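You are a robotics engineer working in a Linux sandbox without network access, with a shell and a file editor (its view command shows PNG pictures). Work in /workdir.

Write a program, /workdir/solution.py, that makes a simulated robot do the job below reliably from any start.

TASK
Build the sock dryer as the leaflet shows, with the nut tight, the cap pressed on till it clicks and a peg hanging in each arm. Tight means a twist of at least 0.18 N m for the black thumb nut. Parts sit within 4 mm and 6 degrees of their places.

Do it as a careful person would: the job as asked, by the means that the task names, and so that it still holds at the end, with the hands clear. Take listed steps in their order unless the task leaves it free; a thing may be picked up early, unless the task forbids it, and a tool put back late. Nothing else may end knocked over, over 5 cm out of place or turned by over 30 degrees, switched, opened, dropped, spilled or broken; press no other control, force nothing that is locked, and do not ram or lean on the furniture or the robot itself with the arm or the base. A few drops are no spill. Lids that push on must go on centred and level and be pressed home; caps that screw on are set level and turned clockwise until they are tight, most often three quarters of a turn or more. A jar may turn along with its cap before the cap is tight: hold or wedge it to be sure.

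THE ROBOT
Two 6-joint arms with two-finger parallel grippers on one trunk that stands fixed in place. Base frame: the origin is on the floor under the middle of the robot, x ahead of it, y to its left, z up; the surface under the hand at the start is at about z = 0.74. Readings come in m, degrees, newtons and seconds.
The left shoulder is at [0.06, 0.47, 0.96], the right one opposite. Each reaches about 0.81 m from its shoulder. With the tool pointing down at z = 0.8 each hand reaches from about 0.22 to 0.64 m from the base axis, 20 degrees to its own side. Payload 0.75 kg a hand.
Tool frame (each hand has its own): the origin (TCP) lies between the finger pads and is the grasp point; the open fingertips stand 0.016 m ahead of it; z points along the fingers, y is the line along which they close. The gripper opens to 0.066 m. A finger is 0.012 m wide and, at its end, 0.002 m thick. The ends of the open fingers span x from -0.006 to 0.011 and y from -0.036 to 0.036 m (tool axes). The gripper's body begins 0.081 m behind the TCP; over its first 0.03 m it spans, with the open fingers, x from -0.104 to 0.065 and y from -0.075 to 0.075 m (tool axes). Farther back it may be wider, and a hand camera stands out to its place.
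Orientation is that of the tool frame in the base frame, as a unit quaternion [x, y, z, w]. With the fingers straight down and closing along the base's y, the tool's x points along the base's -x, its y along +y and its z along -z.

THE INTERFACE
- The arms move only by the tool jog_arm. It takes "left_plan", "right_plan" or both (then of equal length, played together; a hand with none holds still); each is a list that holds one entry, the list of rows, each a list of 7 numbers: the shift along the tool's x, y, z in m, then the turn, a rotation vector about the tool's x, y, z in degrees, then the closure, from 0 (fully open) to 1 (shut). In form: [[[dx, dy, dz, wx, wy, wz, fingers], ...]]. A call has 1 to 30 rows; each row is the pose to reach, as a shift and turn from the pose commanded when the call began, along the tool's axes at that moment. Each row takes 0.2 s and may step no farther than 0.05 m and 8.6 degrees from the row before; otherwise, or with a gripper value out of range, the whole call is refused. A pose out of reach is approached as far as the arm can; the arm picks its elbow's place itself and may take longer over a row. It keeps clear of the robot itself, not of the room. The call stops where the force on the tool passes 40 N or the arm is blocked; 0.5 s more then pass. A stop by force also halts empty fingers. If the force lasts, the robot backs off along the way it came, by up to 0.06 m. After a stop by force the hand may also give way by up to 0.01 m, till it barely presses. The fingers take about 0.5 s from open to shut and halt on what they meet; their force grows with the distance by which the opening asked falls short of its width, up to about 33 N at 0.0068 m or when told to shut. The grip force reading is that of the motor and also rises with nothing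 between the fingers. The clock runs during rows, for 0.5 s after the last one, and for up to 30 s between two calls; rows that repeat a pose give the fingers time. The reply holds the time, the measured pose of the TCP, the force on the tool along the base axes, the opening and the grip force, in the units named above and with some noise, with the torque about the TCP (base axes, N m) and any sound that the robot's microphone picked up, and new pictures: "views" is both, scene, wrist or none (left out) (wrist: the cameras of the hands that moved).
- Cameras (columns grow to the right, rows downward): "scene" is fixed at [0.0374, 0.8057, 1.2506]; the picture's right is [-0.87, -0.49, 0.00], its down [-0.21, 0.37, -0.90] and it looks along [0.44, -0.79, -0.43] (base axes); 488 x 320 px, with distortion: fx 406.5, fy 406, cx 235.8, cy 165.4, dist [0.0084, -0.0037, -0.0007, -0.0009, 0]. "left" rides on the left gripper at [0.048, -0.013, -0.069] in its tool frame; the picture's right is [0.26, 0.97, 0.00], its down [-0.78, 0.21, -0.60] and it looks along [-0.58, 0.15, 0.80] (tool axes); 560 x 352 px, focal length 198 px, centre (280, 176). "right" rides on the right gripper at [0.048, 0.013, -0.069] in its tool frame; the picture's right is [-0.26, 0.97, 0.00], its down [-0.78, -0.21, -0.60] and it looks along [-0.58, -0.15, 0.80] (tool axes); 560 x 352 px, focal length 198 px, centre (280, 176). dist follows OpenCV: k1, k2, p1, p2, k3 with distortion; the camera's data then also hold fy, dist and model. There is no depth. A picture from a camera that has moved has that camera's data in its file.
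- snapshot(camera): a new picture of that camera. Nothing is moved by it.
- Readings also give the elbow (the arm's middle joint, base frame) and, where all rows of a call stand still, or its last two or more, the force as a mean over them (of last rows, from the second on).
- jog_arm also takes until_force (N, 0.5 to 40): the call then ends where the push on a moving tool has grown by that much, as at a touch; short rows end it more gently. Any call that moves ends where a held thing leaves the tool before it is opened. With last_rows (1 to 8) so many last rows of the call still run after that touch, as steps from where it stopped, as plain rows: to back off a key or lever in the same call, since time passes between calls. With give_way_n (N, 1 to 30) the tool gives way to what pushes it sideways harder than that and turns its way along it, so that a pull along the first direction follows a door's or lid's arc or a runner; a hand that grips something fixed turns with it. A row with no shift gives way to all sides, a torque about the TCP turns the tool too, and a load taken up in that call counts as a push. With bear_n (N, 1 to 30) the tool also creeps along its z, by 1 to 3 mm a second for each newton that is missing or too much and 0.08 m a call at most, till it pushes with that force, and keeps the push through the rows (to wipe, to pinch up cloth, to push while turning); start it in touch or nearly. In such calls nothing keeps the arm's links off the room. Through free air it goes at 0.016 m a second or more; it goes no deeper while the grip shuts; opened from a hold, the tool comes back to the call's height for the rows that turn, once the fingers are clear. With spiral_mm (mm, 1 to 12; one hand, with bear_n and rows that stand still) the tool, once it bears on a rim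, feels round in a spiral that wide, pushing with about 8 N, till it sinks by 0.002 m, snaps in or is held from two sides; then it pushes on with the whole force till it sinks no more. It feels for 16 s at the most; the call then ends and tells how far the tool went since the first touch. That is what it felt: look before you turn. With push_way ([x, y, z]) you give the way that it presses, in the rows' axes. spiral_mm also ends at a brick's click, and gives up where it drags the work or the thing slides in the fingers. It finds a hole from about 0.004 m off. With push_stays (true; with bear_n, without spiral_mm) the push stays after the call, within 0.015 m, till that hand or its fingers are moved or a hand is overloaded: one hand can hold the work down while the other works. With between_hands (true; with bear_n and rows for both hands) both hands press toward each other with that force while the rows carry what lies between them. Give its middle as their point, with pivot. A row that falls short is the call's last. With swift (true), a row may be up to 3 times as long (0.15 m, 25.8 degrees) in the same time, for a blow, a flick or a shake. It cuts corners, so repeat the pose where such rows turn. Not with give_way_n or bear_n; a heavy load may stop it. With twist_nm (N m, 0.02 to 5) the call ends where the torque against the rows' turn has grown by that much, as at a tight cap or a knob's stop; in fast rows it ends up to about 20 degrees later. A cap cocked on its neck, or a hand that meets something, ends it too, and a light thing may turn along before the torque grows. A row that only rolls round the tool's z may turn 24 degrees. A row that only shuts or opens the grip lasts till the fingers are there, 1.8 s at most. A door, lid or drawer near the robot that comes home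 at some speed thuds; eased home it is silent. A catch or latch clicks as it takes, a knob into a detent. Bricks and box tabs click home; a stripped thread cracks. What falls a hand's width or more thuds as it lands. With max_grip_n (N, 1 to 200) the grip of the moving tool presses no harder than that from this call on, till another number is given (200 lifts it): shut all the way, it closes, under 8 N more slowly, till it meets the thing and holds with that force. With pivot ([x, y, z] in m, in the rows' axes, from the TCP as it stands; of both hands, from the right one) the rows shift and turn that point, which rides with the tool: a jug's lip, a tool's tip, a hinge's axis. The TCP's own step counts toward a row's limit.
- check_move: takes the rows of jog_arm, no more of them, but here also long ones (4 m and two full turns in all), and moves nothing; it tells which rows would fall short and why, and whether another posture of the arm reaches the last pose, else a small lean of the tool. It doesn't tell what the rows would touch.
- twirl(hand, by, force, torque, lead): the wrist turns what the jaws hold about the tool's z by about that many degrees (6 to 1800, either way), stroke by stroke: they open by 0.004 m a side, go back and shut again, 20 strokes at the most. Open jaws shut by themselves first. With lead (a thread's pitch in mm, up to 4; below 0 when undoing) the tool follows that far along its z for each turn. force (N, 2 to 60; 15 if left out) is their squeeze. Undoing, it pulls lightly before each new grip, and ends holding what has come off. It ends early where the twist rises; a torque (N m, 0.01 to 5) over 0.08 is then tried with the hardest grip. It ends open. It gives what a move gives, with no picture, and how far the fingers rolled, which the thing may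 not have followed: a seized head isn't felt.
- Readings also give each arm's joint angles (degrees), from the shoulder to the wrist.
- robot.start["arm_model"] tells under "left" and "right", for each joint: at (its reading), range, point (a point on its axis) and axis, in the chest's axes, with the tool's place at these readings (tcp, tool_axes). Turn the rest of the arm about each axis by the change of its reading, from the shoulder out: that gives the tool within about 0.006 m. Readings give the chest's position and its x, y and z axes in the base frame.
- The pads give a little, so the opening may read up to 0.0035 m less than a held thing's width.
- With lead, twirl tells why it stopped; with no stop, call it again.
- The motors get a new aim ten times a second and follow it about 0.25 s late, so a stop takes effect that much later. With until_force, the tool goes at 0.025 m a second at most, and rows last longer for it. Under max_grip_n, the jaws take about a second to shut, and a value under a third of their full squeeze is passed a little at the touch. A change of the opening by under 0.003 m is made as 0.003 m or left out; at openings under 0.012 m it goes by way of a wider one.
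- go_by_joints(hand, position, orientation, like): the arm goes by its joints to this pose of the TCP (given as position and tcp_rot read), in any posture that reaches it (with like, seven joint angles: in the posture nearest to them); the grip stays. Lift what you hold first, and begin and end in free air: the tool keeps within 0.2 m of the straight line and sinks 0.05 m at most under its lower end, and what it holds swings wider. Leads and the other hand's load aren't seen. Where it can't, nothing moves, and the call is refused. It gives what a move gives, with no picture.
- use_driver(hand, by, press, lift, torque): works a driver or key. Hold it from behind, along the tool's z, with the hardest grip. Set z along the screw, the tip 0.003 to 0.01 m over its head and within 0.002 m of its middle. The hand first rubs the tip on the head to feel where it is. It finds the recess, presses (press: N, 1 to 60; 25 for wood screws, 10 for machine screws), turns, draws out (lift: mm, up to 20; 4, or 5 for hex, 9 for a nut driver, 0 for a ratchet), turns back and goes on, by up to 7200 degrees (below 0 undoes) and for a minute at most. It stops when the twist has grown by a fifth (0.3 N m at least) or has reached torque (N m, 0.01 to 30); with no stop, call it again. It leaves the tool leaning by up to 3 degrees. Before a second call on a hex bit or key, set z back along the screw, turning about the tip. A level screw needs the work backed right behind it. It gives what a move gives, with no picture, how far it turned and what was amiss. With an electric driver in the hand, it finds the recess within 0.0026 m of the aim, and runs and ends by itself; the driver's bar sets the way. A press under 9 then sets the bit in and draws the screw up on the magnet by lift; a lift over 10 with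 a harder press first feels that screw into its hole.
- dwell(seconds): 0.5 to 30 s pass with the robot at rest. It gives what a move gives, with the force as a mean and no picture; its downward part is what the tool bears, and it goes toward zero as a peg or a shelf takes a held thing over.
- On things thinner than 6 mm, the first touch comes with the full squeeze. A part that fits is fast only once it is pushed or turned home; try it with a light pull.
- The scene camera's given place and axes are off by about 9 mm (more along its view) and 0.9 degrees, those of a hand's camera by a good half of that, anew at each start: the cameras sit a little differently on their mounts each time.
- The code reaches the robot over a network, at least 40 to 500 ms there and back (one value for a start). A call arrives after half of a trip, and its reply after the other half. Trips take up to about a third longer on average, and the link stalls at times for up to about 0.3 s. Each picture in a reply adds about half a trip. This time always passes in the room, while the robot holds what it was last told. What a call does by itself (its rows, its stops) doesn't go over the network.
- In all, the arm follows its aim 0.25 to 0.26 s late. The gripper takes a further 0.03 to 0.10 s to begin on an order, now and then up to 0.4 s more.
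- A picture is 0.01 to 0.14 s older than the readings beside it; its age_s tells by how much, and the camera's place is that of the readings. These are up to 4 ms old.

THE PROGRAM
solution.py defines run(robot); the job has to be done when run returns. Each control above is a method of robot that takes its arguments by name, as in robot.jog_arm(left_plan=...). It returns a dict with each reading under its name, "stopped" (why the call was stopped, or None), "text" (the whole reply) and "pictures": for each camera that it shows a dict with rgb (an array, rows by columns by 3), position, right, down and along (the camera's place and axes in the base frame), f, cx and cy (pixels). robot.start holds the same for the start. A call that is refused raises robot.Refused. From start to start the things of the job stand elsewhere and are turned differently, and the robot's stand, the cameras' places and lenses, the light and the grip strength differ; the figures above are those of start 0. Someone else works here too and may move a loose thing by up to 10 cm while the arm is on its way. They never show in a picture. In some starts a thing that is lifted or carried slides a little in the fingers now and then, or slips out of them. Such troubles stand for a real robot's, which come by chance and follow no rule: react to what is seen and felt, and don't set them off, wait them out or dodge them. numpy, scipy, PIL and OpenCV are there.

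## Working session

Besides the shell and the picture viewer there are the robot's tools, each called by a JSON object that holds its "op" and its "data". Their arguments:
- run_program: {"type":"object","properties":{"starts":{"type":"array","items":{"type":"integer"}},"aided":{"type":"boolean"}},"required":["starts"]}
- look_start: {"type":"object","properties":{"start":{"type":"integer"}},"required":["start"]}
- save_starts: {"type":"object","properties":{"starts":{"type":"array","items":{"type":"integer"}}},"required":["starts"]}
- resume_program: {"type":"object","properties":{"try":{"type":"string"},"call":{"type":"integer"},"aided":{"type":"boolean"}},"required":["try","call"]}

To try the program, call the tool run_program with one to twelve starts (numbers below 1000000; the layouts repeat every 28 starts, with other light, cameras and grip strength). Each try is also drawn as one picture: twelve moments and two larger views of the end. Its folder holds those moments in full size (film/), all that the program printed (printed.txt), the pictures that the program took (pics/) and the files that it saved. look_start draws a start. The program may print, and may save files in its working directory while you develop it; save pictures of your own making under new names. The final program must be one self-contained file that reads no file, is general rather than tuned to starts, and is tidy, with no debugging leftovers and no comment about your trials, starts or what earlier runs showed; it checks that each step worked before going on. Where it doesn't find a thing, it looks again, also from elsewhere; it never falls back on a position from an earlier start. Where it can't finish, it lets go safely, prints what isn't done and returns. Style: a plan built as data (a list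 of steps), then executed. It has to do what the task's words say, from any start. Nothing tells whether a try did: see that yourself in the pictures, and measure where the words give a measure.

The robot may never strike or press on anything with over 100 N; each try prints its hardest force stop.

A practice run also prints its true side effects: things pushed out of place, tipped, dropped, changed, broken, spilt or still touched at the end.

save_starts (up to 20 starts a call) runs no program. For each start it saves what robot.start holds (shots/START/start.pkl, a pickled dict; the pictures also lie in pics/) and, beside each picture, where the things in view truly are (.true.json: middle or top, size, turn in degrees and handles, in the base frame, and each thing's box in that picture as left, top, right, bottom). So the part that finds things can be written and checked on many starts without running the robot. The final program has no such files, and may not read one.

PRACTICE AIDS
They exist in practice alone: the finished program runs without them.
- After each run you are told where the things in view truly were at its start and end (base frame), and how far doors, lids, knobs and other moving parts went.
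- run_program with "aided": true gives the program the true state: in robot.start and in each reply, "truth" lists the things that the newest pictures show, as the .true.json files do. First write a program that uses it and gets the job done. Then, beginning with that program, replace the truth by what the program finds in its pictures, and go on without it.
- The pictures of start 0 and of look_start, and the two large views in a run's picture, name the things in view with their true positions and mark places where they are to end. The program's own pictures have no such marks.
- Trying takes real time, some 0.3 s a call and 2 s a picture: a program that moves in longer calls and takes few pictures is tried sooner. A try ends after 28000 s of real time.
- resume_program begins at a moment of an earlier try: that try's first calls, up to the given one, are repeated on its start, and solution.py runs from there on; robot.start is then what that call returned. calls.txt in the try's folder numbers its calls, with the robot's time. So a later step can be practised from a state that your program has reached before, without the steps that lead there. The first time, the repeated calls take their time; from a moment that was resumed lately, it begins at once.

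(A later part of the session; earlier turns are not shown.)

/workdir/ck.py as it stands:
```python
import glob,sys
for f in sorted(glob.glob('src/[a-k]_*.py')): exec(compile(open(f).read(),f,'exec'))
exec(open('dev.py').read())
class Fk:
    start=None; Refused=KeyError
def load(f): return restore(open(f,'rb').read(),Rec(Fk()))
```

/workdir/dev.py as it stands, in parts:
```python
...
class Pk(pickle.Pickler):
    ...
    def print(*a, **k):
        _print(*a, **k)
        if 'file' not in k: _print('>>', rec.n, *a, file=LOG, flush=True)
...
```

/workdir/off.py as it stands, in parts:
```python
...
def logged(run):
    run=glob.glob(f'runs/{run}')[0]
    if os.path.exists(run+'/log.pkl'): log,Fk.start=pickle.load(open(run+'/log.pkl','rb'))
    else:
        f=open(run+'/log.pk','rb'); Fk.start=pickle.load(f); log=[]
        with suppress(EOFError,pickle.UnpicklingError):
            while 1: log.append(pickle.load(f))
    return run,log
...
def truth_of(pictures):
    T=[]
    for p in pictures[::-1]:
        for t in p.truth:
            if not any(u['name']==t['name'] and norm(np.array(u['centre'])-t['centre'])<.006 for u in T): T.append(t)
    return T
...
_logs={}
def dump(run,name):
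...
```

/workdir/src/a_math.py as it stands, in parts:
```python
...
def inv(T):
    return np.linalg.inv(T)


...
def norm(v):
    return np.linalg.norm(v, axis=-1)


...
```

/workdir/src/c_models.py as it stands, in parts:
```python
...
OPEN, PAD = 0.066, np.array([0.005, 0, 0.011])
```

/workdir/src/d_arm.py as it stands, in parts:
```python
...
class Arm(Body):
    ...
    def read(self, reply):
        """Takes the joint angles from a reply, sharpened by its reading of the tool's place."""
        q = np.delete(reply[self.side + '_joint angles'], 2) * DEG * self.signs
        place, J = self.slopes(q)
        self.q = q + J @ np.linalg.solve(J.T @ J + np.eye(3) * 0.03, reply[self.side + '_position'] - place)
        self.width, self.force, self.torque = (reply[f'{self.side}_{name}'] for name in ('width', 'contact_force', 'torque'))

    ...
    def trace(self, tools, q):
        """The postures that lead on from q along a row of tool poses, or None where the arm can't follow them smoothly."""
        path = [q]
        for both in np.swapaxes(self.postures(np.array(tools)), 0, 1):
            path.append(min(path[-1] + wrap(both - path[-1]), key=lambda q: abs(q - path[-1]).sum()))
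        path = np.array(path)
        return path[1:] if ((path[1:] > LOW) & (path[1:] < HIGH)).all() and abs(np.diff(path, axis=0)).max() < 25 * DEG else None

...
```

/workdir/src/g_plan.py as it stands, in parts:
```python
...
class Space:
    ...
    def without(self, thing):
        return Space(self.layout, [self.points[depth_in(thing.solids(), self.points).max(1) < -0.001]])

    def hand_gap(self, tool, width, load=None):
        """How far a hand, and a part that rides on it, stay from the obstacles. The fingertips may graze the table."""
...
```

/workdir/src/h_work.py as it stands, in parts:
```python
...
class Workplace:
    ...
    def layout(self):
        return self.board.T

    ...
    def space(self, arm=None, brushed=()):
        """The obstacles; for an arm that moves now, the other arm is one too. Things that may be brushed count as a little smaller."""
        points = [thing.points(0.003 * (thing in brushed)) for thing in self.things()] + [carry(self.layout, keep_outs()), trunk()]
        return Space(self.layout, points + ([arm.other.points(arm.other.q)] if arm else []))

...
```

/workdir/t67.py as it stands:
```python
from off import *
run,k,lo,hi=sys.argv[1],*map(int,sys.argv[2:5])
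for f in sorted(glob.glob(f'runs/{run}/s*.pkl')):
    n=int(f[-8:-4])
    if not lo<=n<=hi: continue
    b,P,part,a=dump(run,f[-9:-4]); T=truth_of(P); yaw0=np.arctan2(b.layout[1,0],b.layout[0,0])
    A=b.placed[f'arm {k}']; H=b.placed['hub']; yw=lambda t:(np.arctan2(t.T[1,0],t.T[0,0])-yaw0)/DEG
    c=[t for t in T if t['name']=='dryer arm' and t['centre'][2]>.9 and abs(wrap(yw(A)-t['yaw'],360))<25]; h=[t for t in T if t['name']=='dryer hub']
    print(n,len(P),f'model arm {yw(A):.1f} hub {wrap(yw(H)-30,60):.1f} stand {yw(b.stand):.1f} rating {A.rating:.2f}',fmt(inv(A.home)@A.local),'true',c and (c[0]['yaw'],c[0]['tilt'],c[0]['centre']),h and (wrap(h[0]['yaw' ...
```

```bash
cd /workdir; export OMP_NUM_THREADS=1 OPENBLAS_NUM_THREADS=1; python3 t74.py 031_start26 13 17 v | cut -c1-130; python3 t67.py 031_start26 2 1780 1830 | cut -c1-220
```

```text
1139 13 1 0.1s +1 -3 0.00 | +1 -3 0.00 | +1 -3 0.00 | +1 -3 0.00 | +1 -3 0.00 | +1 -3 0.00
1147 13 1 0.2s +0 -0 0.85 | +0 -1 0.70 | +1 -3 0.74 | -0 -1 0.87 | +0 +0 0.69 | -2 -4 0.77
1165 13 1 0.7s +0 -3 0.73 | +1 -1 0.75 | +0 -1 0.69 | +0 -0 0.89 | +0 -1 0.59 | -0 -1 0.88
1183 13 1 0.6s +1 -3 0.73 | -0 -1 0.75 | +0 -2 0.74 | +1 -1 0.90 | -1 -1 0.70 | +0 -1 0.87
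1201 13 1 0.6s -0 -3 0.69 | +0 -1 0.77 | -0 -2 0.76 | -0 -1 0.90 | -0 -1 0.63 | -1 -1 0.89
1219 13 1 0.5s +0 -3 0.73 | +1 -1 0.75 | +0 -1 0.78 | +0 -1 0.90 | +0 -1 0.70 | -0 -1 0.88
1237 13 1 0.8s -0 -3 0.70 | +0 -1 0.72 | -0 -2 0.67 | +0 -1 0.89 | -0 -1 0.65 | -0 -1 0.88
1255 13 1 0.8s +0 -2 0.70 | +0 -1 0.76 | -0 -2 0.75 | +0 -1 0.89 | -0 -1 0.59 | -0 -1 0.90
1273 13 1 0.6s -0 -3 0.69 | +0 -1 0.73 | -1 -2 0.70 | +0 -1 0.90 | -0 -1 0.63 | -0 -1 0.87
1291 13 1 0.6s +0 -3 0.72 | +0 -1 0.74 | -0 -2 0.76 | +0 -1 0.90 | -0 -1 0.66 | -0 -1 0.87
1309 13 1 0.6s -0 -3 0.72 | +1 -1 0.71 | +0 -1 0.67 | +1 -1 0.90 | +0 -1 0.61 | -0 -1 0.87
1327 13 1 0.6s +0 -3 0.70 | +1 -1 0.78 | +0 -2 0.73 | +1 -1 0.89 | +0 -1 0.57 | +0 -1 0.90
1345 13 1 0.6s -0 -3 0.70 | -0 -1 0.74 | -1 -2 0.73 | -0 -1 0.89 | -1 -1 0.62 | -1 -1 0.88
1363 13 1 0.6s -0 -3 0.70 | -0 -1 0.75 | -1 -2 0.73 | -0 -1 0.88 | -0 -1 0.65 | -1 -1 0.88
1381 13 1 0.6s -0 -3 0.70 | -0 -0 0.77 | -1 -2 0.68 | +0 -1 0.88 | -0 -1 0.71 | -1 -1 0.88
1399 13 1 0.6s +0 -3 0.74 | +0 -0 0.78 | -0 -2 0.70 | +0 -1 0.89 | -0 -1 0.62 | -0 -1 0.87
1417 13 1 0.6s +0 -3 0.74 | +0 -0 0.79 | -0 -2 0.74 | +0 -1 0.90 | -0 -1 0.69 | -0 -1 0.88
1435 13 1 0.6s +0 -3 0.64 | +0 -1 0.81 | -0 -2 0.74 | +1 -1 0.89 | +0 -1 0.61 | -0 -1 0.88
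1453 13 1 0.6s +0 -3 0.68 | +0 -0 0.77 | +0 -2 0.69 | +1 -1 0.89 | +0 -2 0.63 | +0 -1 0.86
1471 13 1 0.6s -0 -2 0.67 | -0 -1 0.76 | -0 -1 0.72 | -0 -1 0.91 | -1 -1 0.58 | -1 -1 0.86
1489 13 1 0.6s -0 -2 0.68 | -0 -1 0.75 | -1 -2 0.71 | -0 -1 0.90 | -1 -1 0.65 | -1 -1 0.88
1507 13 1 0.6s -0 -3 0.68 | -0 -1 0.78 | -0 -2 0.78 | +0 -1 0.90 | -1 -2 0.58 | -0 -1 0.87
1525 13 1 0.6s +0 -2 0.67 | +0 -1 0.72 | +0 +0 0.56 | +0 -1 0.89 | -0 -2 0.60 | -0 -1 0.87
1543 13 1 0.6s +0 -2 0.74 | +0 -1 0.70 | -0 -2 0.71 | +0 -1 0.88 | +0 -2 0.58 | -0 -1 0.86
1561 13 1 0.6s +0 -3 0.69 | +0 -1 0.72 | +0 -2 0.71 | +1 -1 0.86 | -0 -2 0.60 | -0 -1 0.86
1579 13 1 0.6s -1 -2 0.71 | -0 -1 0.69 | -0 +0 0.54 | -0 -1 0.89 | -1 -2 0.58 | -1 -1 0.85
1597 13 1 0.7s -0 -2 0.72 | -0 -1 0.71 | -0 -1 0.60 | +0 -1 0.89 | -0 -2 0.63 | -1 -1 0.88
1615 13 1 0.7s -0 -3 0.74 | -0 -1 0.67 | -0 +0 0.62 | +0 -1 0.86 | -0 -1 0.55 | -0 -1 0.85
1633 13 1 0.6s +0 -2 0.70 | +0 -1 0.68 | +1 +1 0.65 | +1 -1 0.89 | +0 -0 0.62 | -0 -1 0.85
1651 13 1 0.7s +1 -3 0.73 | +0 -1 0.67 | +1 +0 0.65 | +1 -1 0.88 | +0 -1 0.61 | +0 -1 0.85
1669 13 1 0.6s +1 -3 0.70 | -0 -1 0.68 | -1 -0 0.66 | -0 -1 0.88 | -1 -1 0.65 | +0 -1 0.86
1687 13 1 0.6s -0 -3 0.75 | -0 -1 0.67 | -0 +1 0.67 | -0 -1 0.89 | -0 +1 0.59 | -1 -1 0.84
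1705 13 1 0.6s -0 -2 0.70 | -0 -1 0.68 | +0 +0 0.69 | +0 -1 0.89 | -0 -0 0.59 | -0 -1 0.88
1723 13 1 0.6s -0 -3 0.70 | -0 -1 0.67 | -0 -0 0.69 | +0 -1 0.91 | -0 -0 0.58 | -0 -1 0.86
1741 13 1 0.6s +0 -3 0.72 | +0 -0 0.67 | -0 -0 0.62 | +0 -0 0.84 | -0 -1 0.41 | -0 -1 0.83
1759 13 1 0.6s -1 -2 0.73 | +0 -0 0.69 | +1 +2 0.66 | +0 -0 0.89 | +0 +1 0.59 | -0 -1 0.86
1777 13 1 0.6s +0 -1 0.68 | +0 -0 0.69 | -0 +2 0.60 | +1 -0 0.88 | +0 +3 0.62 | -1 -0 0.86
1795 13 1 0.7s -1 +0 0.70 | -0 -0 0.75 | +0 +1 0.65 | -0 -1 0.88 | +1 +2 0.45 | -1 -0 0.87
1813 13 1 0.6s -0 +0 0.72 | -0 -1 0.75 | -0 +2 0.71 | +0 -1 0.85 | +0 +2 0.57 | -0 -1 0.86
1832 13 1 0.9s -0 -1 0.74 | +0 -2 0.70 | -0 +1 0.71 | +0 -2 0.90 | -0 -1 0.59 | +0 -1 0.86
1859 14 1 0.7s +2 -3 0.53 | -0 -2 0.68 | +2 -1 0.67 | -3 -1 0.68 | +7 +3 0.72 | -0 -1 0.86
   again 1875 mast 0.41 [ 0.9  1.2  0.2  0.1 -0.   2.1]
1875 14 3 18.6s -0 -2 0.84 | +4 +1 0.26 | +0 -2 0.83 | +2 -2 0.22 | +0 -0 0.90 | -2 +3 0.37
1882 14 2 0.4s -0 -2 0.91 | +0 -2 0.76 | +0 -2 0.73 | -1 -2 0.65 | +0 -1 0.88 | -0 -0 0.70
1893 14 2 0.3s -0 -2 0.92 | +0 -2 0.76 | -3 +0 0.52 | -1 -2 0.65 | +0 -1 0.86 | -0 -0 0.83
1902 14 2 0.9s -0 -2 0.93 | +0 -2 0.81 | +0 -2 0.81 | -0 -2 0.64 | +0 -1 0.86 | +0 -1 0.71
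1907 15 1 0.1s *+0 -1 0.00 | +3 -1 0.00 | -4 -1 0.00 | +1 -1 0.00 | -2 +0 0.00 | -1 +0 0.00
1935 15 1 0.0s *+1 -1 0.00 | +4 -1 0.00 | -3 -1 0.00 | +2 -1 0.00 | -1 +0 0.00 | -0 +0 0.00
1939 15 1 0.5s *+2 -1 0.00 | +5 -1 0.00 | -1 -2 0.38 | +3 -1 0.00 | +0 -0 0.82 | +1 +1 0.16
1963 15 1 0.0s *+1 -1 0.00 | +4 -1 0.00 | -3 -1 0.00 | +2 -1 0.00 | -1 +0 0.00 | -0 +0 0.00
1969 15 1 0.5s *+1 -1 0.00 | +4 -1 0.00 | -3 -1 0.00 | +2 -1 0.00 | -1 +0 0.00 | -0 +0 0.00
1972 15 1 0.5s *+1 -1 0.00 | +4 -1 0.00 | -3 -1 0.00 | +2 -1 0.00 | -1 +0 0.00 | -0 +0 0.00
1987 15 3 1.3s *+0 -1 0.93 | +1 -1 0.67 | +0 -2 0.82 | +2 -1 0.00 | +0 -1 0.85 | -0 -1 0.71
1994 15 3 1.2s *-0 -2 0.82 | +0 -2 0.73 | -0 -2 0.63 | +1 +0 0.69 | -1 -0 0.00 | -0 -0 0.00
2002 15 3 1.5s *-0 -2 0.83 | +9 -2 0.30 | -1 -2 0.90 | +3 -1 0.00 | +0 -0 0.62 | +1 +0 0.00
2025 15 1 0.1s *-0 -1 0.00 | +3 -1 0.00 | -4 -1 0.00 | +1 -1 0.00 | -2 +0 0.00 | -1 -0 0.00
2028 15 1 0.2s *-0 -2 0.55 | +0 -2 0.83 | -6 -1 0.00 | -1 -1 0.59 | -4 +0 0.00 | -3 -0 0.00
2042 15 3 1.5s *-1 -1 0.79 | +0 -1 0.51 | -0 -2 0.89 | +0 -2 0.80 | +0 -0 0.69 | +0 -0 0.81
2053 15 2 1.0s *-1 -2 0.79 | +0 -1 0.62 | -4 -0 0.66 | +0 -1 0.32 | +0 -1 0.66 | +0 -1 0.79
2064 15 3 0.4s *-0 -2 0.93 | +0 -2 0.85 | +0 -2 0.80 | +1 -2 0.82 | +0 -1 0.86 | +0 -1 0.89
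2069 15 2 0.3s *-0 -2 0.93 | +0 -2 0.84 | +0 -2 0.77 | +1 -2 0.90 | +1 -1 0.87 | +0 -1 0.89
2083 15 2 0.3s *-1 -1 0.72 | +1 -2 0.83 | -0 -2 0.74 | -0 -2 0.83 | +0 -1 0.87 | +0 -1 0.88
2089 15 2 0.3s *+0 -0 0.86 | +0 -2 0.79 | -0 -2 0.72 | -0 -2 0.85 | +0 -1 0.87 | +0 -1 0.89
2096 16 1 0.1s +1 -0 0.00 | *+4 -1 0.00 | -3 -1 0.00 | +1 -1 0.00 | -1 -0 0.00 | -0 +0 0.00
2110 16 3 1.7s +0 -2 0.77 | *+0 -2 0.86 | +0 -1 0.78 | -1 -2 0.78 | +0 -1 0.80 | -1 -1 0.79
2115 16 2 1.0s +1 -1 0.76 | *+0 -1 0.82 | +1 -1 0.78 | +0 -2 0.72 | +1 -2 0.80 | -0 -2 0.79
2121 16 2 0.9s +1 -1 0.90 | *+0 -1 0.86 | +1 -1 0.78 | -0 -2 0.78 | +1 -1 0.82 | -0 -2 0.84
2139 16 2 0.9s +0 -2 0.83 | *-1 -1 0.88 | +1 -2 0.83 | +0 -1 0.70 | +0 -1 0.78 | -1 -2 0.77
2145 16 2 0.9s +1 -2 0.76 | *+1 -0 0.74 | +1 -1 0.82 | +1 -2 0.70 | +1 -1 0.81 | -1 -1 0.83
2151 17 1 0.1s +1 -1 0.00 | +6 +0 0.00 | *-2 -1 0.00 | +2 -1 0.00 | -1 -0 0.00 | +0 +0 0.00
2166 17 3 1.5s +0 -2 0.76 | +5 -1 0.71 | *-3 -1 0.51 | +1 -2 0.79 | -1 +1 0.65 | -1 -0 0.69
2178 17 2 0.9s +1 -1 0.74 | +3 -1 0.85 | *-1 -1 0.67 | +1 -2 0.86 | -1 +2 0.50 | -0 -0 0.73
2189 17 3 1.5s -1 -1 0.00 | +5 -1 0.00 | *+0 -2 0.92 | +1 -3 0.29 | +0 -1 0.75 | -0 -0 0.48
2195 17 2 1.1s -2 -2 0.40 | +2 +0 0.56 | *+0 -2 0.89 | +1 -2 0.70 | +1 -1 0.87 | -0 -1 0.76
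2201 17 2 0.9s -2 -2 0.39 | +3 +1 0.56 | *+0 -2 0.86 | +1 -2 0.65 | +1 -1 0.88 | -0 -0 0.74
2216 17 2 1.0s +1 -3 0.76 | +7 -2 0.27 | *+0 -1 0.80 | -0 -1 0.49 | +1 -1 0.88 | -0 +0 0.73
2224 17 3 0.6s +0 -2 0.66 | +1 -3 0.56 | *-1 -0 0.80 | +0 -1 0.21 | +0 -1 0.71 | +0 +0 0.51
2230 17 2 1.1s +0 -2 0.84 | +0 -3 0.66 | *+1 -2 0.76 | +0 -2 0.70 | +0 -0 0.78 | -0 -0 0.74
031_start26 77 0.9s target yaw>2: 3 tilt>2: 3 of 32 rating [0.   0.   0.79] all yaw>2: 41 tilt>2: 76 of 462
1795 1 model arm -26.3 hub 6.7 stand 7.5 rating 0.35 [ 0.3 -2.6 -3.2  2.2  3.4 -3. ] true (-28.0, 0, [0.647, -0.003, 0.917]) (6.0, [0.585, 0.029, 0.907])
1813 1 model arm -28.0 hub 6.2 stand 7.0 rating 0.30 [ 0.1 -3.6 -2.5  2.2  2.4 -4.2] true (-29.0, 0, [0.647, -0.004, 0.917]) (5.0, [0.585, 0.029, 0.907])
```

```bash
cd /workdir; ls runs/031_start26 | grep -v -E '^(o|s|g|ck_)[0-9]' ; ls runs/031_start26/film; ls start0 start0/pics; tail -c 1500 runs/031_start26/printed.txt
```

```text
calls.txt
film
film.png
log.pk
pics
printed.txt
solution.py
trace.txt
00_0s.png
01_85s.png
02_188s.png
03_366s.png
04_700s.png
05_1084s.png
06_1350s.png
07_1849s.png
08_2524s.png
09_3268s.png
10_3624s.png
11_4223s.png
start0:
pics

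start0/pics:
000_left.json
000_left.png
000_right.json
000_right.png
000_scene.json
000_scene.png
upper sleeve: the sleeve is not between the fingers
arm 4: the arm has shifted in the hand
arm 4: the arm has shifted in the hand
arm 4: the arm has shifted in the hand
arm 4: the arm needs a new grip
arm 6: the arm is not where it was
arm 6: the arm is not where it was
arm 6: the arm is not where it was
arm 6: the arm needs a new grip
cap: the left arm was stopped
peg 1: the peg needs a new grip
peg 1: the peg needs a new grip
peg 1: the peg needs a new grip
DONE 4207
```

View /workdir/runs/031_start26/film.png

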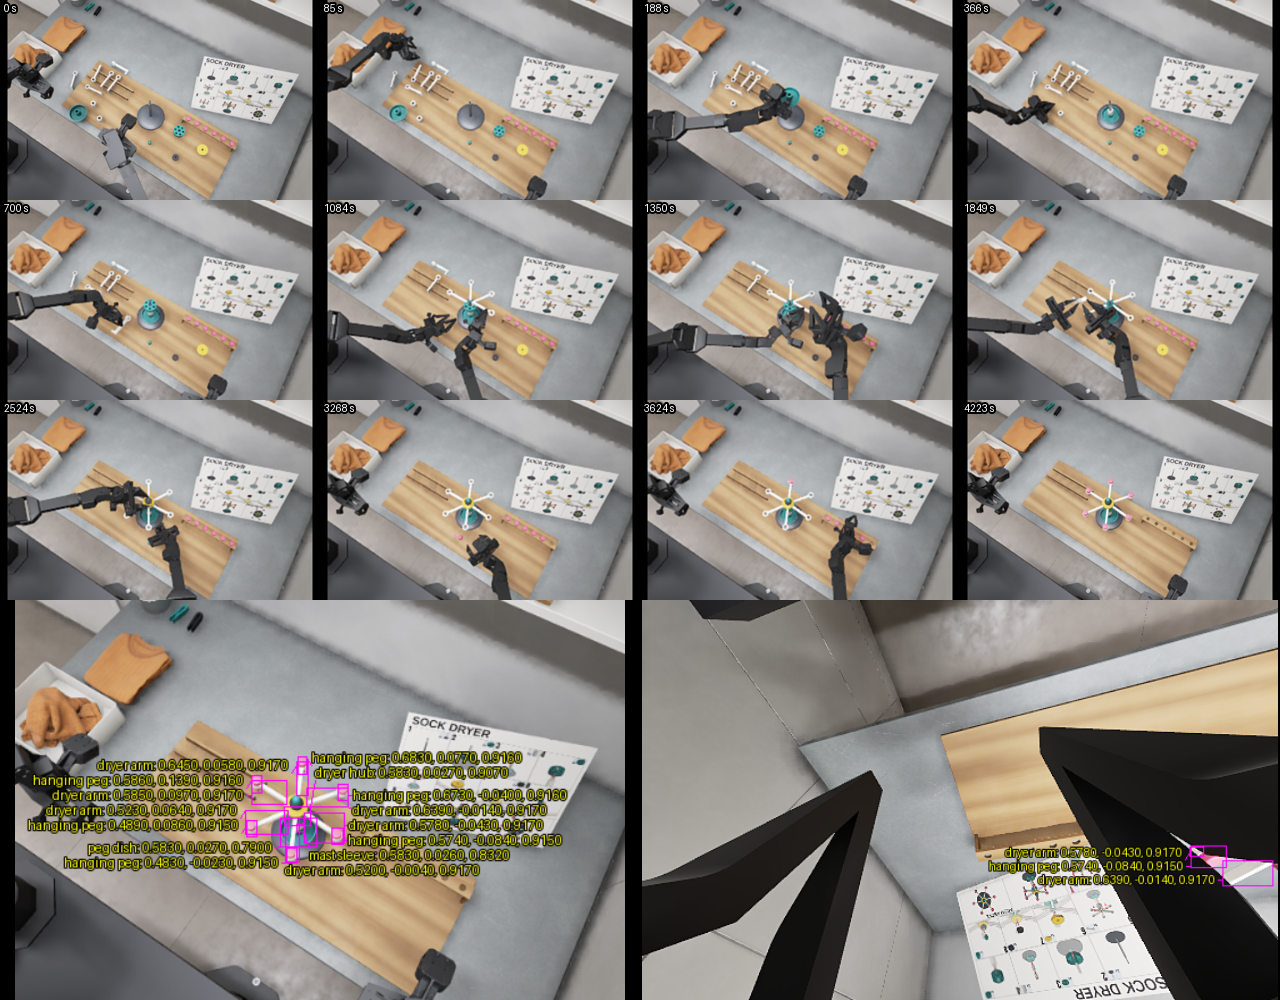

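```bash
cd /workdir; python3 - <<'E'
import glob,re,numpy as np
rows=[]
for f in sorted(glob.glob('runs/03[01]_*/trace.txt')+glob.glob('runs/029_*/trace.txt')):
    L=open(f).read().split('\n')
    for i,l in enumerate(L):
        if l.startswith('   take'):
            p=l.split(); m=np.array([float(x) for x in re.findall(r'-?\d+\.\d*',l[l.index('['):])])
            nxt=next((x for x in L[i:i+14] if x.startswith('>>') or x.startswith('CK')),'')
            rows.append((np.linalg.norm(m[:3]),f[5:-10],p[1],p[3],p[4],p[5],m[:3],nxt[:70]))
d=np.array([r[0] for r in rows]); print(len(d),np.percentile(d,[50,80,90,95,98]))
for r in sorted(rows,key=lambda r:-r[0])[:32]: print(f'{r[0]:.1f}',*r[1:])
E
```

```text
481 [0.94339811 1.28062485 1.55563492 1.83847763 2.13177979]
6.5 031_start25 1282 True 0.017 0.0166 [-3.8 -1.1  5.2] >> 1284 cap: the cap slipped out of the right hand
5.7 031_start8 1778 True 0.0132 0.0126 [-5.4 -1.4  1. ] >> 1788 peg 6: the peg has shifted in the hand
4.0 031_start15 1286 True 0.017 0.0167 [-3.1  1.1  2.3] >> 1290 cap: the cap needs a new grip
4.0 030_start17 813 True 0.0312 0.0287 [-1.7 -1.1  3.4] >> 817 nut: the nut needs a new grip
2.9 030_start17 1382 True 0.022 0.0216 [-1.3 -1.4  2.2] >> 1396 peg 2: the peg has shifted in the hand
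2.6 030_start12 1106 True 0.017 0.0167 [ 0.3 -2.6  0.1] >> 1107 cap: the cap slipped out of the right hand
2.5 030_start23 1216 True 0.022 0.0214 [ 0.5 -1.9  1.6] CK 15 call 1250 t 2581 02:16:42
2.5 031_start15 798 True 0.0542 0.0493 [-0.8 -2.3  0.6] CK 11 call 837 t 1552 03:45:49
2.2 030_start22 606 False 0.0129 0.0 [-0.8  0.4 -2. ] >> 606 arm 6: the arm is not between the fingers
2.2 030_start1 1489 True 0.022 0.0217 [ 0.5 -0.3  2.1] >> 1495 peg 6: the peg has shifted in the hand
2.1 031_start14 589 True 0.0129 0.0129 [-0.4  1.6  1.3] 
2.1 031_start16 1988 True 0.022 0.024 [ 0.2 -0.5  2. ] >> 2019 peg 5: the peg needs a new grip
2.1 031_start8 1220 True 0.017 0.0166 [-1.8  0.1  1. ] >> 1224 cap: the cap needs a new grip
2.0 030_start6 339 True 0.0092 0.0078 [-1.9  0.3 -0.7] 
2.0 030_start23 785 True 0.0312 0.0308 [ 0.2 -0.1  2. ] CK 12 call 818 t 1720 01:52:45
2.0 030_start17 712 True 0.0129 0.0128 [0.8 0.1 1.8] CK 10 call 751 t 1196 01:45:08
2.0 030_start5 850 True 0.0129 0.0135 [ 1.3 -1.3 -0.7] CK 06 call 890 t 1582 02:02:40
2.0 031_start8 376 True 0.0129 0.013 [-1.3  0.7  1.3] CK 05 call 427 t 713 03:32:11
2.0 031_start16 612 True 0.0092 0.0077 [-0.  -0.5  1.9] CK 09 call 644 t 1176 03:41:27
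1.9 030_start1 440 True 0.0092 0.0077 [ 1.6 -0.3  1. ] CK 07 call 488 t 860 01:39:42
1.9 031_start2 752 True 0.0129 0.0129 [-0.5  1.2 -1.4] CK 10 call 798 t 1452 03:43:52
1.9 031_start24 1610 True 0.022 0.0215 [-0.6 -0.2 -1.8] CK 20 call 1648 t 2934 04:19:05
1.9 030_start1 512 True 0.0129 0.0129 [-1.4  1.2 -0.3] >> 525 arm 4: the arm has shifted in the hand
1.8 030_start12 1310 True 0.017 0.0171 [-1.5 -0.6  0.9] >> 1330 cap: the cap needs a new grip
1.8 030_start3 1438 True 0.022 0.0213 [-0.8 -0.7  1.5] CK 16 call 1478 t 2654 02:23:10
1.8 031_start18 813 True 0.0542 0.0528 [ 1.  -0.3  1.5] CK 11 call 852 t 1516 03:46:33
1.8 030_start12 566 True 0.0092 0.0084 [ 0.7 -0.5 -1.6] CK 10 call 615 t 1150 01:44:12
1.8 031_start8 1428 True 0.022 0.0216 [0.6 0.1 1.7] 
1.8 030_start1 380 True 0.0092 0.0077 [0.8 0.6 1.5] CK 06 call 426 t 748 01:38:05
1.8 030_start17 309 True 0.058 0.057 [ 1.1 -0.2  1.4] CK 04 call 349 t 538 01:34:41
1.8 031_start24 454 True 0.0092 0.0082 [ 0.4  0.4 -1.7] CK 07 call 488 t 835 03:36:05
1.8 030_start22 535 True 0.0092 0.0079 [-1.1  0.5  1.3] CK 09 call 594 t 912 01:40:28
```

```bash
cd /workdir; cat t64.py | head -30; cat t72.py; ls shots/0; python3 - <<'E'
import json,glob,numpy as np
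for s in range(28):
    T={}
    for f in glob.glob(f'shots/{s}/pics/*.true.json')+glob.glob(f'shots/{s}/*.true.json'):
        d=json.load(open(f)); d=d if isinstance(d,list) else d.get('things',d)
        for t in d: T.setdefault(t['name'],[]).append(t.get('centre') or t.get('middle'))
    pegs=np.array(T['hanging peg']); o=np.array([pegs[0][0]-.076,pegs[:,1].max()+.175])
    print(s,o.round(3),*[f'{n[:9]}{(np.array(T[n][0][:2])-o).round(3)}' for n in ('mast cap','black thumb nut','clamp disc','dryer hub') if n in T])
E
```

```text
from off import *
G=sys.modules['ck'].__dict__
Fk.start=pickle.load(open('shots/0/start.pkl','rb'))
def world(x,y,upto):
    b=Builder(Rec(Fk())); b.board=Thing('board',at(x,y)); b.stand=Thing('mast',EYE,b.board)
    for a in b.arms: a.q=b.posture(a,*HOME)
    b.loose=[Thing('peg', T,b.board) for T in RACK]
    for step in PLAN[1:upto]:
        if step.action is Builder.tighten: continue
        b.placed[step.name]=Thing(step.kind,step.seat if step.kind!='nut' else at(z=NUT_SEAT),b.placed.get(step.base,b.stand))
        if step.kind=='peg': b.loose.pop(0)
    return b
def level(b,part,step):
    c=Chooser(b.space(),b.arms,part.kind,b.placed.get(step.base,b.stand).T@step.seat,step.depth+HOVER)
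    for lv,f in enumerate((lambda:c.from_table(b.space(),[part]),lambda:c.from_table(b.space(),[part],daring=True),lambda:c.from_table(b.space(brushed=set(b.things())-{part}),[part],daring=True))):
        if f(): return str(lv)
    return '-'
if __name__=='__main__':
  G['say']=lambda *a:None
  kind=sys.argv[1]; i=dict(nut=12,cap=14)[kind]
  for mx,my in eval(sys.argv[2]):
    print(kind,mx,my)
    for nx in (.11,.118,.126,.14,.155):
      out=[]
      for ny in (-.05,-.1,-.14,-.176,-.22,-.28,-.34,-.4,-.45):
        b=world(mx,my,i); part=Thing(kind,b.layout@at(nx,ny,(.757 if kind=='nut' else .759)-.009*(nx>.135))); b.loose.append(part)
        out.append(level(b,part,PLAN[i]))
      print(nx,*out,flush=True)
from t70 import *
b=world(.536,.02,12); sp=b.space(); arm=b.arms[1]
p=carry(b.layout,np.array([[.122,-.176,.765]]))[0]
N=200000
for name,off,w in (('top',(0,0,0),.002),('top edge',(0.004,-.009,0),.002),('behind',(0,.022,-.008),.002),('grip',(0,0,-.010),.04)):
    heading,tilt,roll=RANDOM.uniform([0,0,0],[360,70,360],(N,3)).T
    tools=tool_at(at(*p+off),heading,tilt,roll); tools[:,:3,3]-=.005*tools[:,:3,2]
    q=arm.postures(tools); ok=np.isfinite(q).all(-1)
    q=np.where(ok[...,None],q,9); q=np.where((abs(q[0,:,3])<abs(q[1,:,3]))[:,None],q[0],q[1])
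    idx=np.nonzero((q[:,1]<70*DEG)&(abs(tools[:,2,1])<(.4 if name=='grip' else 2)))[0]
    res=[]
    for i in idx[:6000]:
        res.append((sp.hand_gap(tools[i],w),i))
    res.sort(reverse=True)
    print(name,len(idx))
    for g,i in res[:4]: print('  ',round(g*1000,1),np.round(q[i]/DEG),np.round(tools[i,:3,2],2),np.round(tools[i,:3,1],2))
pics
start.pkl
0 [ 0.485 -0.08 ] dryer hub[-0.146 -0.168]
1 [ 0.485 -0.08 ] dryer hub[-0.081 -0.162]
2 [ 0.485 -0.08 ] dryer hub[ 0.021 -0.258]
3 [ 0.535 -0.03 ] dryer hub[-0.035 -0.188]
4 [ 0.485 -0.08 ] dryer hub[-0.089 -0.17 ]
5 [ 0.485 -0.03 ] dryer hub[-0.049 -0.177]
6 [ 0.485 -0.08 ] black thu[ 0.123 -0.223] clamp dis[-0.009 -0.307] dryer hub[-0.142 -0.169]
7 [0.435 0.02 ] dryer hub[ 0.008 -0.261]
8 [ 0.485 -0.08 ] dryer hub[-0.026 -0.173]
9 [ 0.485 -0.08 ] dryer hub[-0.123 -0.282]
10 [0.535 0.02 ] dryer hub[-0.008 -0.245]
11 [ 0.485 -0.13 ] clamp dis[-0.006 -0.248] dryer hub[-0.16  -0.171]
12 [0.485 0.02 ] dryer hub[-0.064 -0.168]
13 [ 0.535 -0.027] clamp dis[-0.059 -0.214] dryer hub[-0.176 -0.212]
14 [ 0.485 -0.08 ] dryer hub[-0.017 -0.197]
15 [ 0.485 -0.08 ] dryer hub[-0.064 -0.189]
16 [ 0.485 -0.03 ] dryer hub[-0.022 -0.166]
17 [ 0.535 -0.08 ] clamp dis[-0.099 -0.205] dryer hub[-0.017 -0.161]
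18 [ 0.485 -0.08 ] black thu[-0.028 -0.267] clamp dis[-0.145 -0.306] dryer hub[-0.105 -0.216]
19 [ 0.485 -0.127] clamp dis[ 0.016 -0.246] dryer hub[-0.048 -0.117]
20 [ 0.485 -0.13 ] dryer hub[-0.063 -0.222]
21 [ 0.485 -0.03 ] dryer hub[-0.166 -0.267]
22 [0.535 0.02 ] dryer hub[-0.022 -0.187]
23 [ 0.535 -0.13 ] dryer hub[-0.041 -0.169]
24 [0.435 0.02 ] clamp dis[-0.086 -0.285] dryer hub[ 0.014 -0.308]
25 [ 0.485 -0.08 ] dryer hub[-0.063 -0.215]
26 [0.585 0.02 ] dryer hub[ 0.01  -0.164]
27 [0.485 0.02 ] dryer hub[-0.014 -0.203]
```

```bash
cd /workdir; export OMP_NUM_THREADS=1 OPENBLAS_NUM_THREADS=1; cat > t75.py <<'E'
from off import *
seen={}
for d in sorted(glob.glob('runs/0[23]*_start*'),reverse=True):
    k=int(d.split('start')[1])%28
    if k in seen or not os.path.exists(d+'/ck_00.pkl'): continue
    try: b=load(d+'/ck_00.pkl')
    except Exception as e: continue
    if not hasattr(b,'board') or b.board.base is not None: continue
    seen[k]=(d,[(t.kind,(inv(b.layout)@t.T)[:2,3].round(3)) for t in b.loose if t.kind in('cap','nut','disc') ],b.layout[:2,3].round(3))
for k,v in sorted(seen.items()): print(k,v[0][5:8],v[2],*[f'{n}{p}' for n,p in v[1] if p[0]>.07])
E
python3 t75.py; for r in 031_start25 031_start15 031_start8 030_start12 030_start5 030_start17 030_start6; do echo $r; awk '/^CK (11|13) /{f=1} /^CK (12|14) /{f=0} f&&/pick|take|>>|CK/' runs/$r/trace.txt | cut -c1-210; done
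```

```text
0 028 [ 0.48 -0.08]
1 030 [ 0.488 -0.082]
2 031 [ 0.49 -0.08]
3 030 [ 0.535 -0.029]
4 028 [ 0.48 -0.08]
5 030 [ 0.486 -0.03 ] cap[ 0.125 -0.432]
6 030 [ 0.484 -0.076] nut[ 0.122 -0.223]
7 028 [0.44 0.02]
8 031 [ 0.491 -0.083] cap[ 0.122 -0.326]
9 030 [ 0.49  -0.078]
10 030 [0.541 0.026]
11 028 [ 0.5  -0.14]
12 030 [0.488 0.021] cap[ 0.127 -0.34 ]
13 028 [0.54 0.02] nut[ 0.122 -0.176]
14 031 [ 0.482 -0.075]
15 031 [ 0.483 -0.076] cap[ 0.122 -0.347]
16 031 [ 0.487 -0.024]
17 030 [ 0.539 -0.08 ] nut[ 0.129 -0.277]
18 031 [ 0.485 -0.08 ]
19 028 [ 0.48 -0.08]
20 028 [ 0.5  -0.16]
21 031 [ 0.486 -0.027]
22 030 [0.535 0.022]
23 030 [ 0.524 -0.137]
24 031 [0.435 0.021]
25 031 [ 0.488 -0.091] cap[ 0.119 -0.411]
26 031 [0.593 0.022]
27 028 [ 0.5 -0. ]
031_start25
CK 11 call 880 t 1892 03:48:35
   pick 0.1s right {} skew 0 w 0.0312 0.047 part [ 0.359 -0.372  0.757] pad [ 0.    -0.     0.003] z [-0.26 -0.23 -0.94] q [ 20.  29. 112.   2.  56. -15.]
   take 891 right True 0.0312 0.0302 [-0.1 -0.1  0.7 -0.1  0.2  0.1]
CK 13 call 1268 t 2661 04:04:29
   pick 7.4s right {} skew 0 w 0.017 0.033 part [ 0.602 -0.505  0.759] pad [-0.     0.     0.001] z [-0.02 -0.03 -1.  ] q [ -5.  52.  64.   7.  64. 165.]
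   take 1282 right True 0.017 0.0166 [-3.8 -1.1  5.2  0.3 -1.  -0.4]
>> 1284 cap: the cap slipped out of the right hand
>> 1300 cap: no cap can be taken
>> 1382 cap: no cap can be taken
>> 1467 cap: no cap can be taken
>> 1551 cap: no cap can be taken
>> 1633 cap: no cap can be taken
>> 1718 cap: no cap can be taken
031_start15
CK 11 call 837 t 1552 03:45:49
   pick 0.1s right {} skew 0 w 0.0312 0.047 part [ 0.283 -0.369  0.75 ] pad [-0.    -0.     0.003] z [-0.11 -0.01 -0.99] q [ 24.  17. 137.   0.  33.  17.]
   take 850 right True 0.0312 0.0289 [-0.  -0.4  0.4  0.1 -0.   0.1]
CK 13 call 1272 t 2304 04:00:02
   pick 4.1s right {} skew 0 w 0.017 0.033 part [ 0.611 -0.423  0.759] pad [-0.     0.    -0.002] z [-0.   -0.01 -1.  ] q [   6.   53.   61.   -4.   67. -165.]
   take 1286 right True 0.017 0.0167 [-3.1  1.1  2.3 -0.1 -0.6  0.8]
>> 1290 cap: the cap needs a new grip
   pick 3.8s left {} skew 0 w 0.017 0.033 part [0.347 0.058 0.759] pad [ 0.    -0.     0.001] z [ 0.72  0.23 -0.65] q [ -74.   49.   85. -120.  -65.   53.]
   take 1315 left True 0.017 0.017 [-0.3  0.   0.6  0.2  0.1  0.1]
031_start8
CK 11 call 812 t 1415 03:42:25
   pick 0.7s right {} skew 0 w 0.0312 0.047 part [ 0.314 -0.331  0.757] pad [-0.     0.     0.003] z [-0.29 -0.17 -0.94] q [ 29.  27. 118.   2.  55.  -0.]
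   take 823 right True 0.0312 0.0295 [ 0.6  0.2  0.5 -0.2  0.1  0.1]
CK 13 call 1206 t 2067 03:55:40
   pick 3.1s right {} skew 0 w 0.017 0.033 part [ 0.61  -0.41   0.764] pad [-0.    -0.    -0.002] z [ 0.02  0.04 -1.  ] q [   5.   51.   65.    5.   63. -162.]
   take 1220 right True 0.017 0.0166 [-1.8  0.1  1.   0.2 -0.4  0.9]
>> 1224 cap: the cap needs a new grip
   pick 3.6s right {} skew 0 w 0.017 0.033 part [0.361 0.05  0.759] pad [0.    0.    0.001] z [ 0.51 -0.04 -0.86] q [ 70.  59.  56. -33.  61. -88.]
   take 1251 right True 0.017 0.0173 [ 0.9  0.  -0.6  0.2 -0.2  0. ]
030_start12
CK 11 call 662 t 1242 01:45:51
   pick 0.1s left {} skew 0 w 0.0312 0.047 part [ 0.319 -0.142  0.757] pad [-0.     0.     0.003] z [ 0.21 -0.46 -0.87] q [-68.  59.  55.   3.  37.   2.]
   take 676 left True 0.0312 0.0308 [ 0.5  0.3  0.2 -0.1 -0.1  0.2]
CK 13 call 1077 t 1998 02:10:03
   pick 5.6s right {} skew 0 w 0.017 0.033 part [ 0.618 -0.319  0.759] pad [ 0.    -0.    -0.002] z [ 0.18 -0.02 -0.98] q [  16.   52.   65.   -3.   55. -160.]
>> 1081 cap: the cap is not where it was
   pick 9.9s right {'daring': True} skew 0 w 0.017 0.024 part [ 0.592 -0.335  0.759] pad [ 0.003 -0.001  0.001] z [-0.18  0.03 -0.98] q [  12.   62.   43.    6.   86. -166.]
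   take 1106 right True 0.017 0.0167 [ 0.3 -2.6  0.1  0.1  0.2 -0.5]
>> 1107 cap: the cap slipped out of the right hand
>> 1124 cap: no cap can be taken
>> 1169 cap: no cap can be taken
>> 1217 cap: no cap can be taken
   pick 13.0s right {'daring': True} skew 0 w 0.017 0.032 part [ 0.585 -0.333  0.762] pad [ 0.004 -0.001 -0.002] z [-0.2  -0.01 -0.98] q [  13.   61.   45.    4.   87. -168.]
   pick 12.1s right {'daring': True} skew 0 w 0.017 0.026 part [ 0.59  -0.335  0.761] pad [ 0.003  0.001 -0.003] z [-0.21 -0.   -0.98] q [  12.   64.   38.    5.   92. -161.]
   take 1277 right True 0.017 0.0163 [-0.7 -0.7 -0.   0.  -0.2  0.1]
>> 1282 cap: the cap needs a new grip
   pick 23.5s right {'daring': True} skew 1 w 0.017 0.031 part [ 0.346 -0.092  0.754] pad [-0.     0.003 -0.002] z [ 0.18  0.16 -0.97] q [ 53.  34. 103.  -5.  33. 112.]
   take 1310 right True 0.017 0.0171 [-1.5 -0.6  0.9  0.  -0.4  0.2]
>> 1330 cap: the cap needs a new grip
030_start5
030_start17
CK 11 call 800 t 1278 01:46:40
   pick 1.3s right {} skew 0 w 0.0312 0.047 part [ 0.67  -0.356  0.757] pad [0.    0.    0.003] z [ 0.19 -0.02 -0.98] q [  13.   60.   48.   -7.   62. -158.]
   take 813 right True 0.0312 0.0287 [-1.7 -1.1  3.4  0.1 -0.   0. ]
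>> 817 nut: the nut needs a new grip
   pick 0.5s right {} skew 0 w 0.0312 0.047 part [0.447 0.083 0.757] pad [-0.     0.     0.003] z [ 0.59  0.28 -0.76] q [ 63.  63.  52. -43.  39.  64.]
   take 843 right True 0.0312 0.0308 [-1.2 -0.5 -0.3 -0.  -0.2  0.1]
CK 13 call 1247 t 1992 02:08:26
   pick 2.8s right {} skew 0 w 0.017 0.033 part [ 0.359 -0.215  0.759] pad [0.    0.    0.001] z [-0.44  0.2  -0.88] q [  30.   39.   96.   23.   67. -139.]
   take 1258 right True 0.017 0.017 [-0.8 -0.1  0.1  0.1 -0.3 -0.3]
030_start6
```

```bash
cd /workdir; export OMP_NUM_THREADS=1 OPENBLAS_NUM_THREADS=1; cat > t76.py <<'E'
from off import *
for run,name,lo,hi in (('031_start15',None,1278,1287),('031_start25',None,1274,1283),('031_start8',None,1212,1221)):
    name=[f[-9:-4] for f in sorted(glob.glob(f'runs/{run}/s*.pkl')) if int(f[-8:-4])<hi][-1]
    b,P,part,a=dump(run,name); from ev import raw; raw(b,P,part,*a); d,log=_logs[run] if False else logged(run)
    arm=b.arms[1]; print(run,name,(inv(b.layout)@part.T)[:3,3],[t['centre'] for t in truth_of(P) if t['name'] in('mast cap','hanging peg')],b.layout[:2,3])
    sp=b.space().without(part)
    for n,nm,kw,r in log:
        if int(name[1:])<n<=hi and 'right_position' in r:
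            arm.read(r); T=inv(b.layout)@arm.T
            print(n,nm[:5],(T@[*PAD,1])[:3].round(4),'z',T[:3,2].round(2),'x',T[:3,0].round(2),arm.width,arm.force,f'gap {1000*sp.hand_gap(arm.T,arm.width):.1f}')
E
python3 t76.py
```

```text
031_start15 s1277 [ 0.123 -0.347  0.759] [[0.562, -0.256, 0.789], [0.562, -0.303, 0.789], [0.562, -0.35, 0.789], [0.562, -0.397, 0.789], [0.562, -0.444, 0.789], [0.562, -0.491, 0.789]] [ 0.485 -0.077]
1278 jog_a [ 0.126 -0.346  0.805] z [ 0.03 -0.02 -1.  ] x [ 0.97 -0.22  0.03] 0.0326 [-3.9, -1.0, 0.5] gap 10.9
1279 jog_a [ 0.125 -0.344  0.78 ] z [ 0.07  0.   -1.  ] x [ 0.99 -0.11  0.07] 0.0326 [4.6, 1.1, -1.7] gap 10.9
1280 jog_a [ 0.122 -0.345  0.781] z [ 0.07  0.   -1.  ] x [ 0.99 -0.11  0.07] 0.0326 [4.5, 1.3, -1.0] gap 10.5
1281 jog_a [ 0.124 -0.346  0.764] z [ 0.09  0.   -1.  ] x [ 0.99 -0.1   0.08] 0.0326 [2.2, 0.4, 7.1] gap 8.3
1282 jog_a [ 0.126 -0.346  0.761] z [ 0.08  0.   -1.  ] x [ 0.99 -0.1   0.08] 0.0326 [0.1, -0.4, 5.8] gap 8.1
1283 jog_a [ 0.125 -0.347  0.761] z [ 0.08  0.   -1.  ] x [ 0.99 -0.1   0.08] 0.0323 [9.5, 1.4, 8.6] gap 7.7
1284 jog_a [ 0.125 -0.347  0.76 ] z [ 0.08  0.   -1.  ] x [ 0.99 -0.1   0.08] 0.0323 [8.9, 1.0, 10.8] gap 7.7
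1285 jog_a [ 0.124 -0.353  0.759] z [ 0.07  0.   -1.  ] x [ 0.99 -0.11  0.07] 0.0167 [7.4, 0.1, 8.5] gap 7.1
1286 dwell [ 0.124 -0.353  0.759] z [ 0.07  0.   -1.  ] x [ 0.99 -0.11  0.07] 0.0167 [8.3, 0.4, 8.5] gap 7.1
1287 jog_a [ 0.118 -0.354  0.81 ] z [ 0.05  0.01 -1.  ] x [ 0.99 -0.14  0.04] 0.0167 [0.0, 0.7, -2.2] gap 16.7
031_start25 s1274 [ 0.119 -0.411  0.758] [[0.561, -0.256, 0.789], [0.56, -0.303, 0.789], [0.56, -0.35, 0.789], [0.56, -0.397, 0.789], [0.56, -0.444, 0.789], [0.56, -0.491, 0.789]] [ 0.489 -0.092]
1275 jog_a [ 0.121 -0.408  0.809] z [-0.   -0.04 -1.  ] x [ 0.97  0.23 -0.01] 0.0329 [-3.0, 0.1, 0.2] gap 14.1
1276 jog_a [ 0.118 -0.41   0.784] z [-0.01 -0.04 -1.  ] x [ 0.97  0.22 -0.02] 0.0329 [0.2, -0.8, 1.9] gap 7.8
1277 jog_a [ 0.122 -0.412  0.767] z [ 0.01 -0.04 -1.  ] x [ 0.98  0.21 -0.  ] 0.0326 [1.8, -0.1, 7.2] gap 4.3
1278 jog_a [ 0.124 -0.412  0.766] z [ 0.01 -0.04 -1.  ] x [0.98 0.21 0.  ] 0.0326 [4.8, 0.1, 8.3] gap 3.9
1279 jog_a [ 0.124 -0.411  0.765] z [ 0.01 -0.04 -1.  ] x [0.98 0.22 0.  ] 0.0324 [8.0, 1.2, 11.2] gap 3.9
1280 jog_a [ 0.124 -0.411  0.765] z [ 0.01 -0.04 -1.  ] x [0.98 0.22 0.  ] 0.0324 [11.8, 0.3, 13.5] gap 3.9
1281 jog_a [ 0.122 -0.409  0.763] z [ 0.01 -0.04 -1.  ] x [ 0.97  0.23 -0.  ] 0.0166 [10.8, 0.7, 11.9] gap 3.9
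1282 dwell [ 0.122 -0.409  0.763] z [ 0.01 -0.04 -1.  ] x [ 0.97  0.22 -0.  ] 0.0166 [9.3, 0.8, 11.1] gap 3.9
1283 jog_a [ 0.116 -0.409  0.81 ] z [-0.03 -0.04 -1.  ] x [ 0.97  0.25 -0.04] 0.0166 [1.3, -0.1, -1.9] gap 12.8
031_start8 s1212 [ 0.123 -0.323  0.765] [[0.561, -0.255, 0.789], [0.561, -0.302, 0.789], [0.561, -0.349, 0.789], [0.561, -0.396, 0.789], [0.561, -0.443, 0.789], [0.561, -0.49, 0.789]] [ 0.49  -0.083]
1213 jog_a [ 0.122 -0.327  0.813] z [ 0.02  0.05 -1.  ] x [ 0.98 -0.21  0.01] 0.0328 [0.1, -0.3, 1.3] gap 16.6
1214 jog_a [ 0.123 -0.325  0.79 ] z [ 0.03  0.02 -1.  ] x [ 0.98 -0.19  0.02] 0.0328 [-0.3, 0.2, 1.7] gap 11.5
1215 jog_a [ 0.125 -0.324  0.766] z [ 0.03  0.01 -1.  ] x [ 0.98 -0.19  0.03] 0.0328 [-0.1, -0.9, 4.5] gap 4.3
1216 jog_a [ 0.125 -0.324  0.765] z [ 0.03  0.01 -1.  ] x [ 0.98 -0.19  0.03] 0.0328 [0.9, -1.0, 3.2] gap 4.3
1217 jog_a [ 0.125 -0.324  0.765] z [ 0.03  0.02 -1.  ] x [ 0.98 -0.18  0.03] 0.0328 [3.5, -1.1, 4.1] gap 4.3
1218 jog_a [ 0.125 -0.324  0.765] z [ 0.03  0.01 -1.  ] x [ 0.98 -0.18  0.03] 0.0328 [7.1, -1.5, 3.0] gap 4.3
1219 jog_a [ 0.124 -0.324  0.764] z [ 0.03  0.01 -1.  ] x [ 0.98 -0.19  0.03] 0.0166 [4.3, -0.5, 6.1] gap 3.9
1220 dwell [ 0.124 -0.324  0.764] z [ 0.03  0.01 -1.  ] x [ 0.98 -0.19  0.03] 0.0166 [4.3, -0.5, 5.6] gap 3.9
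1221 jog_a [ 0.122 -0.324  0.819] z [ 0.02  0.01 -1.  ] x [ 0.98 -0.21  0.01] 0.0166 [0.2, 0.2, -1.4] gap 14.1
```

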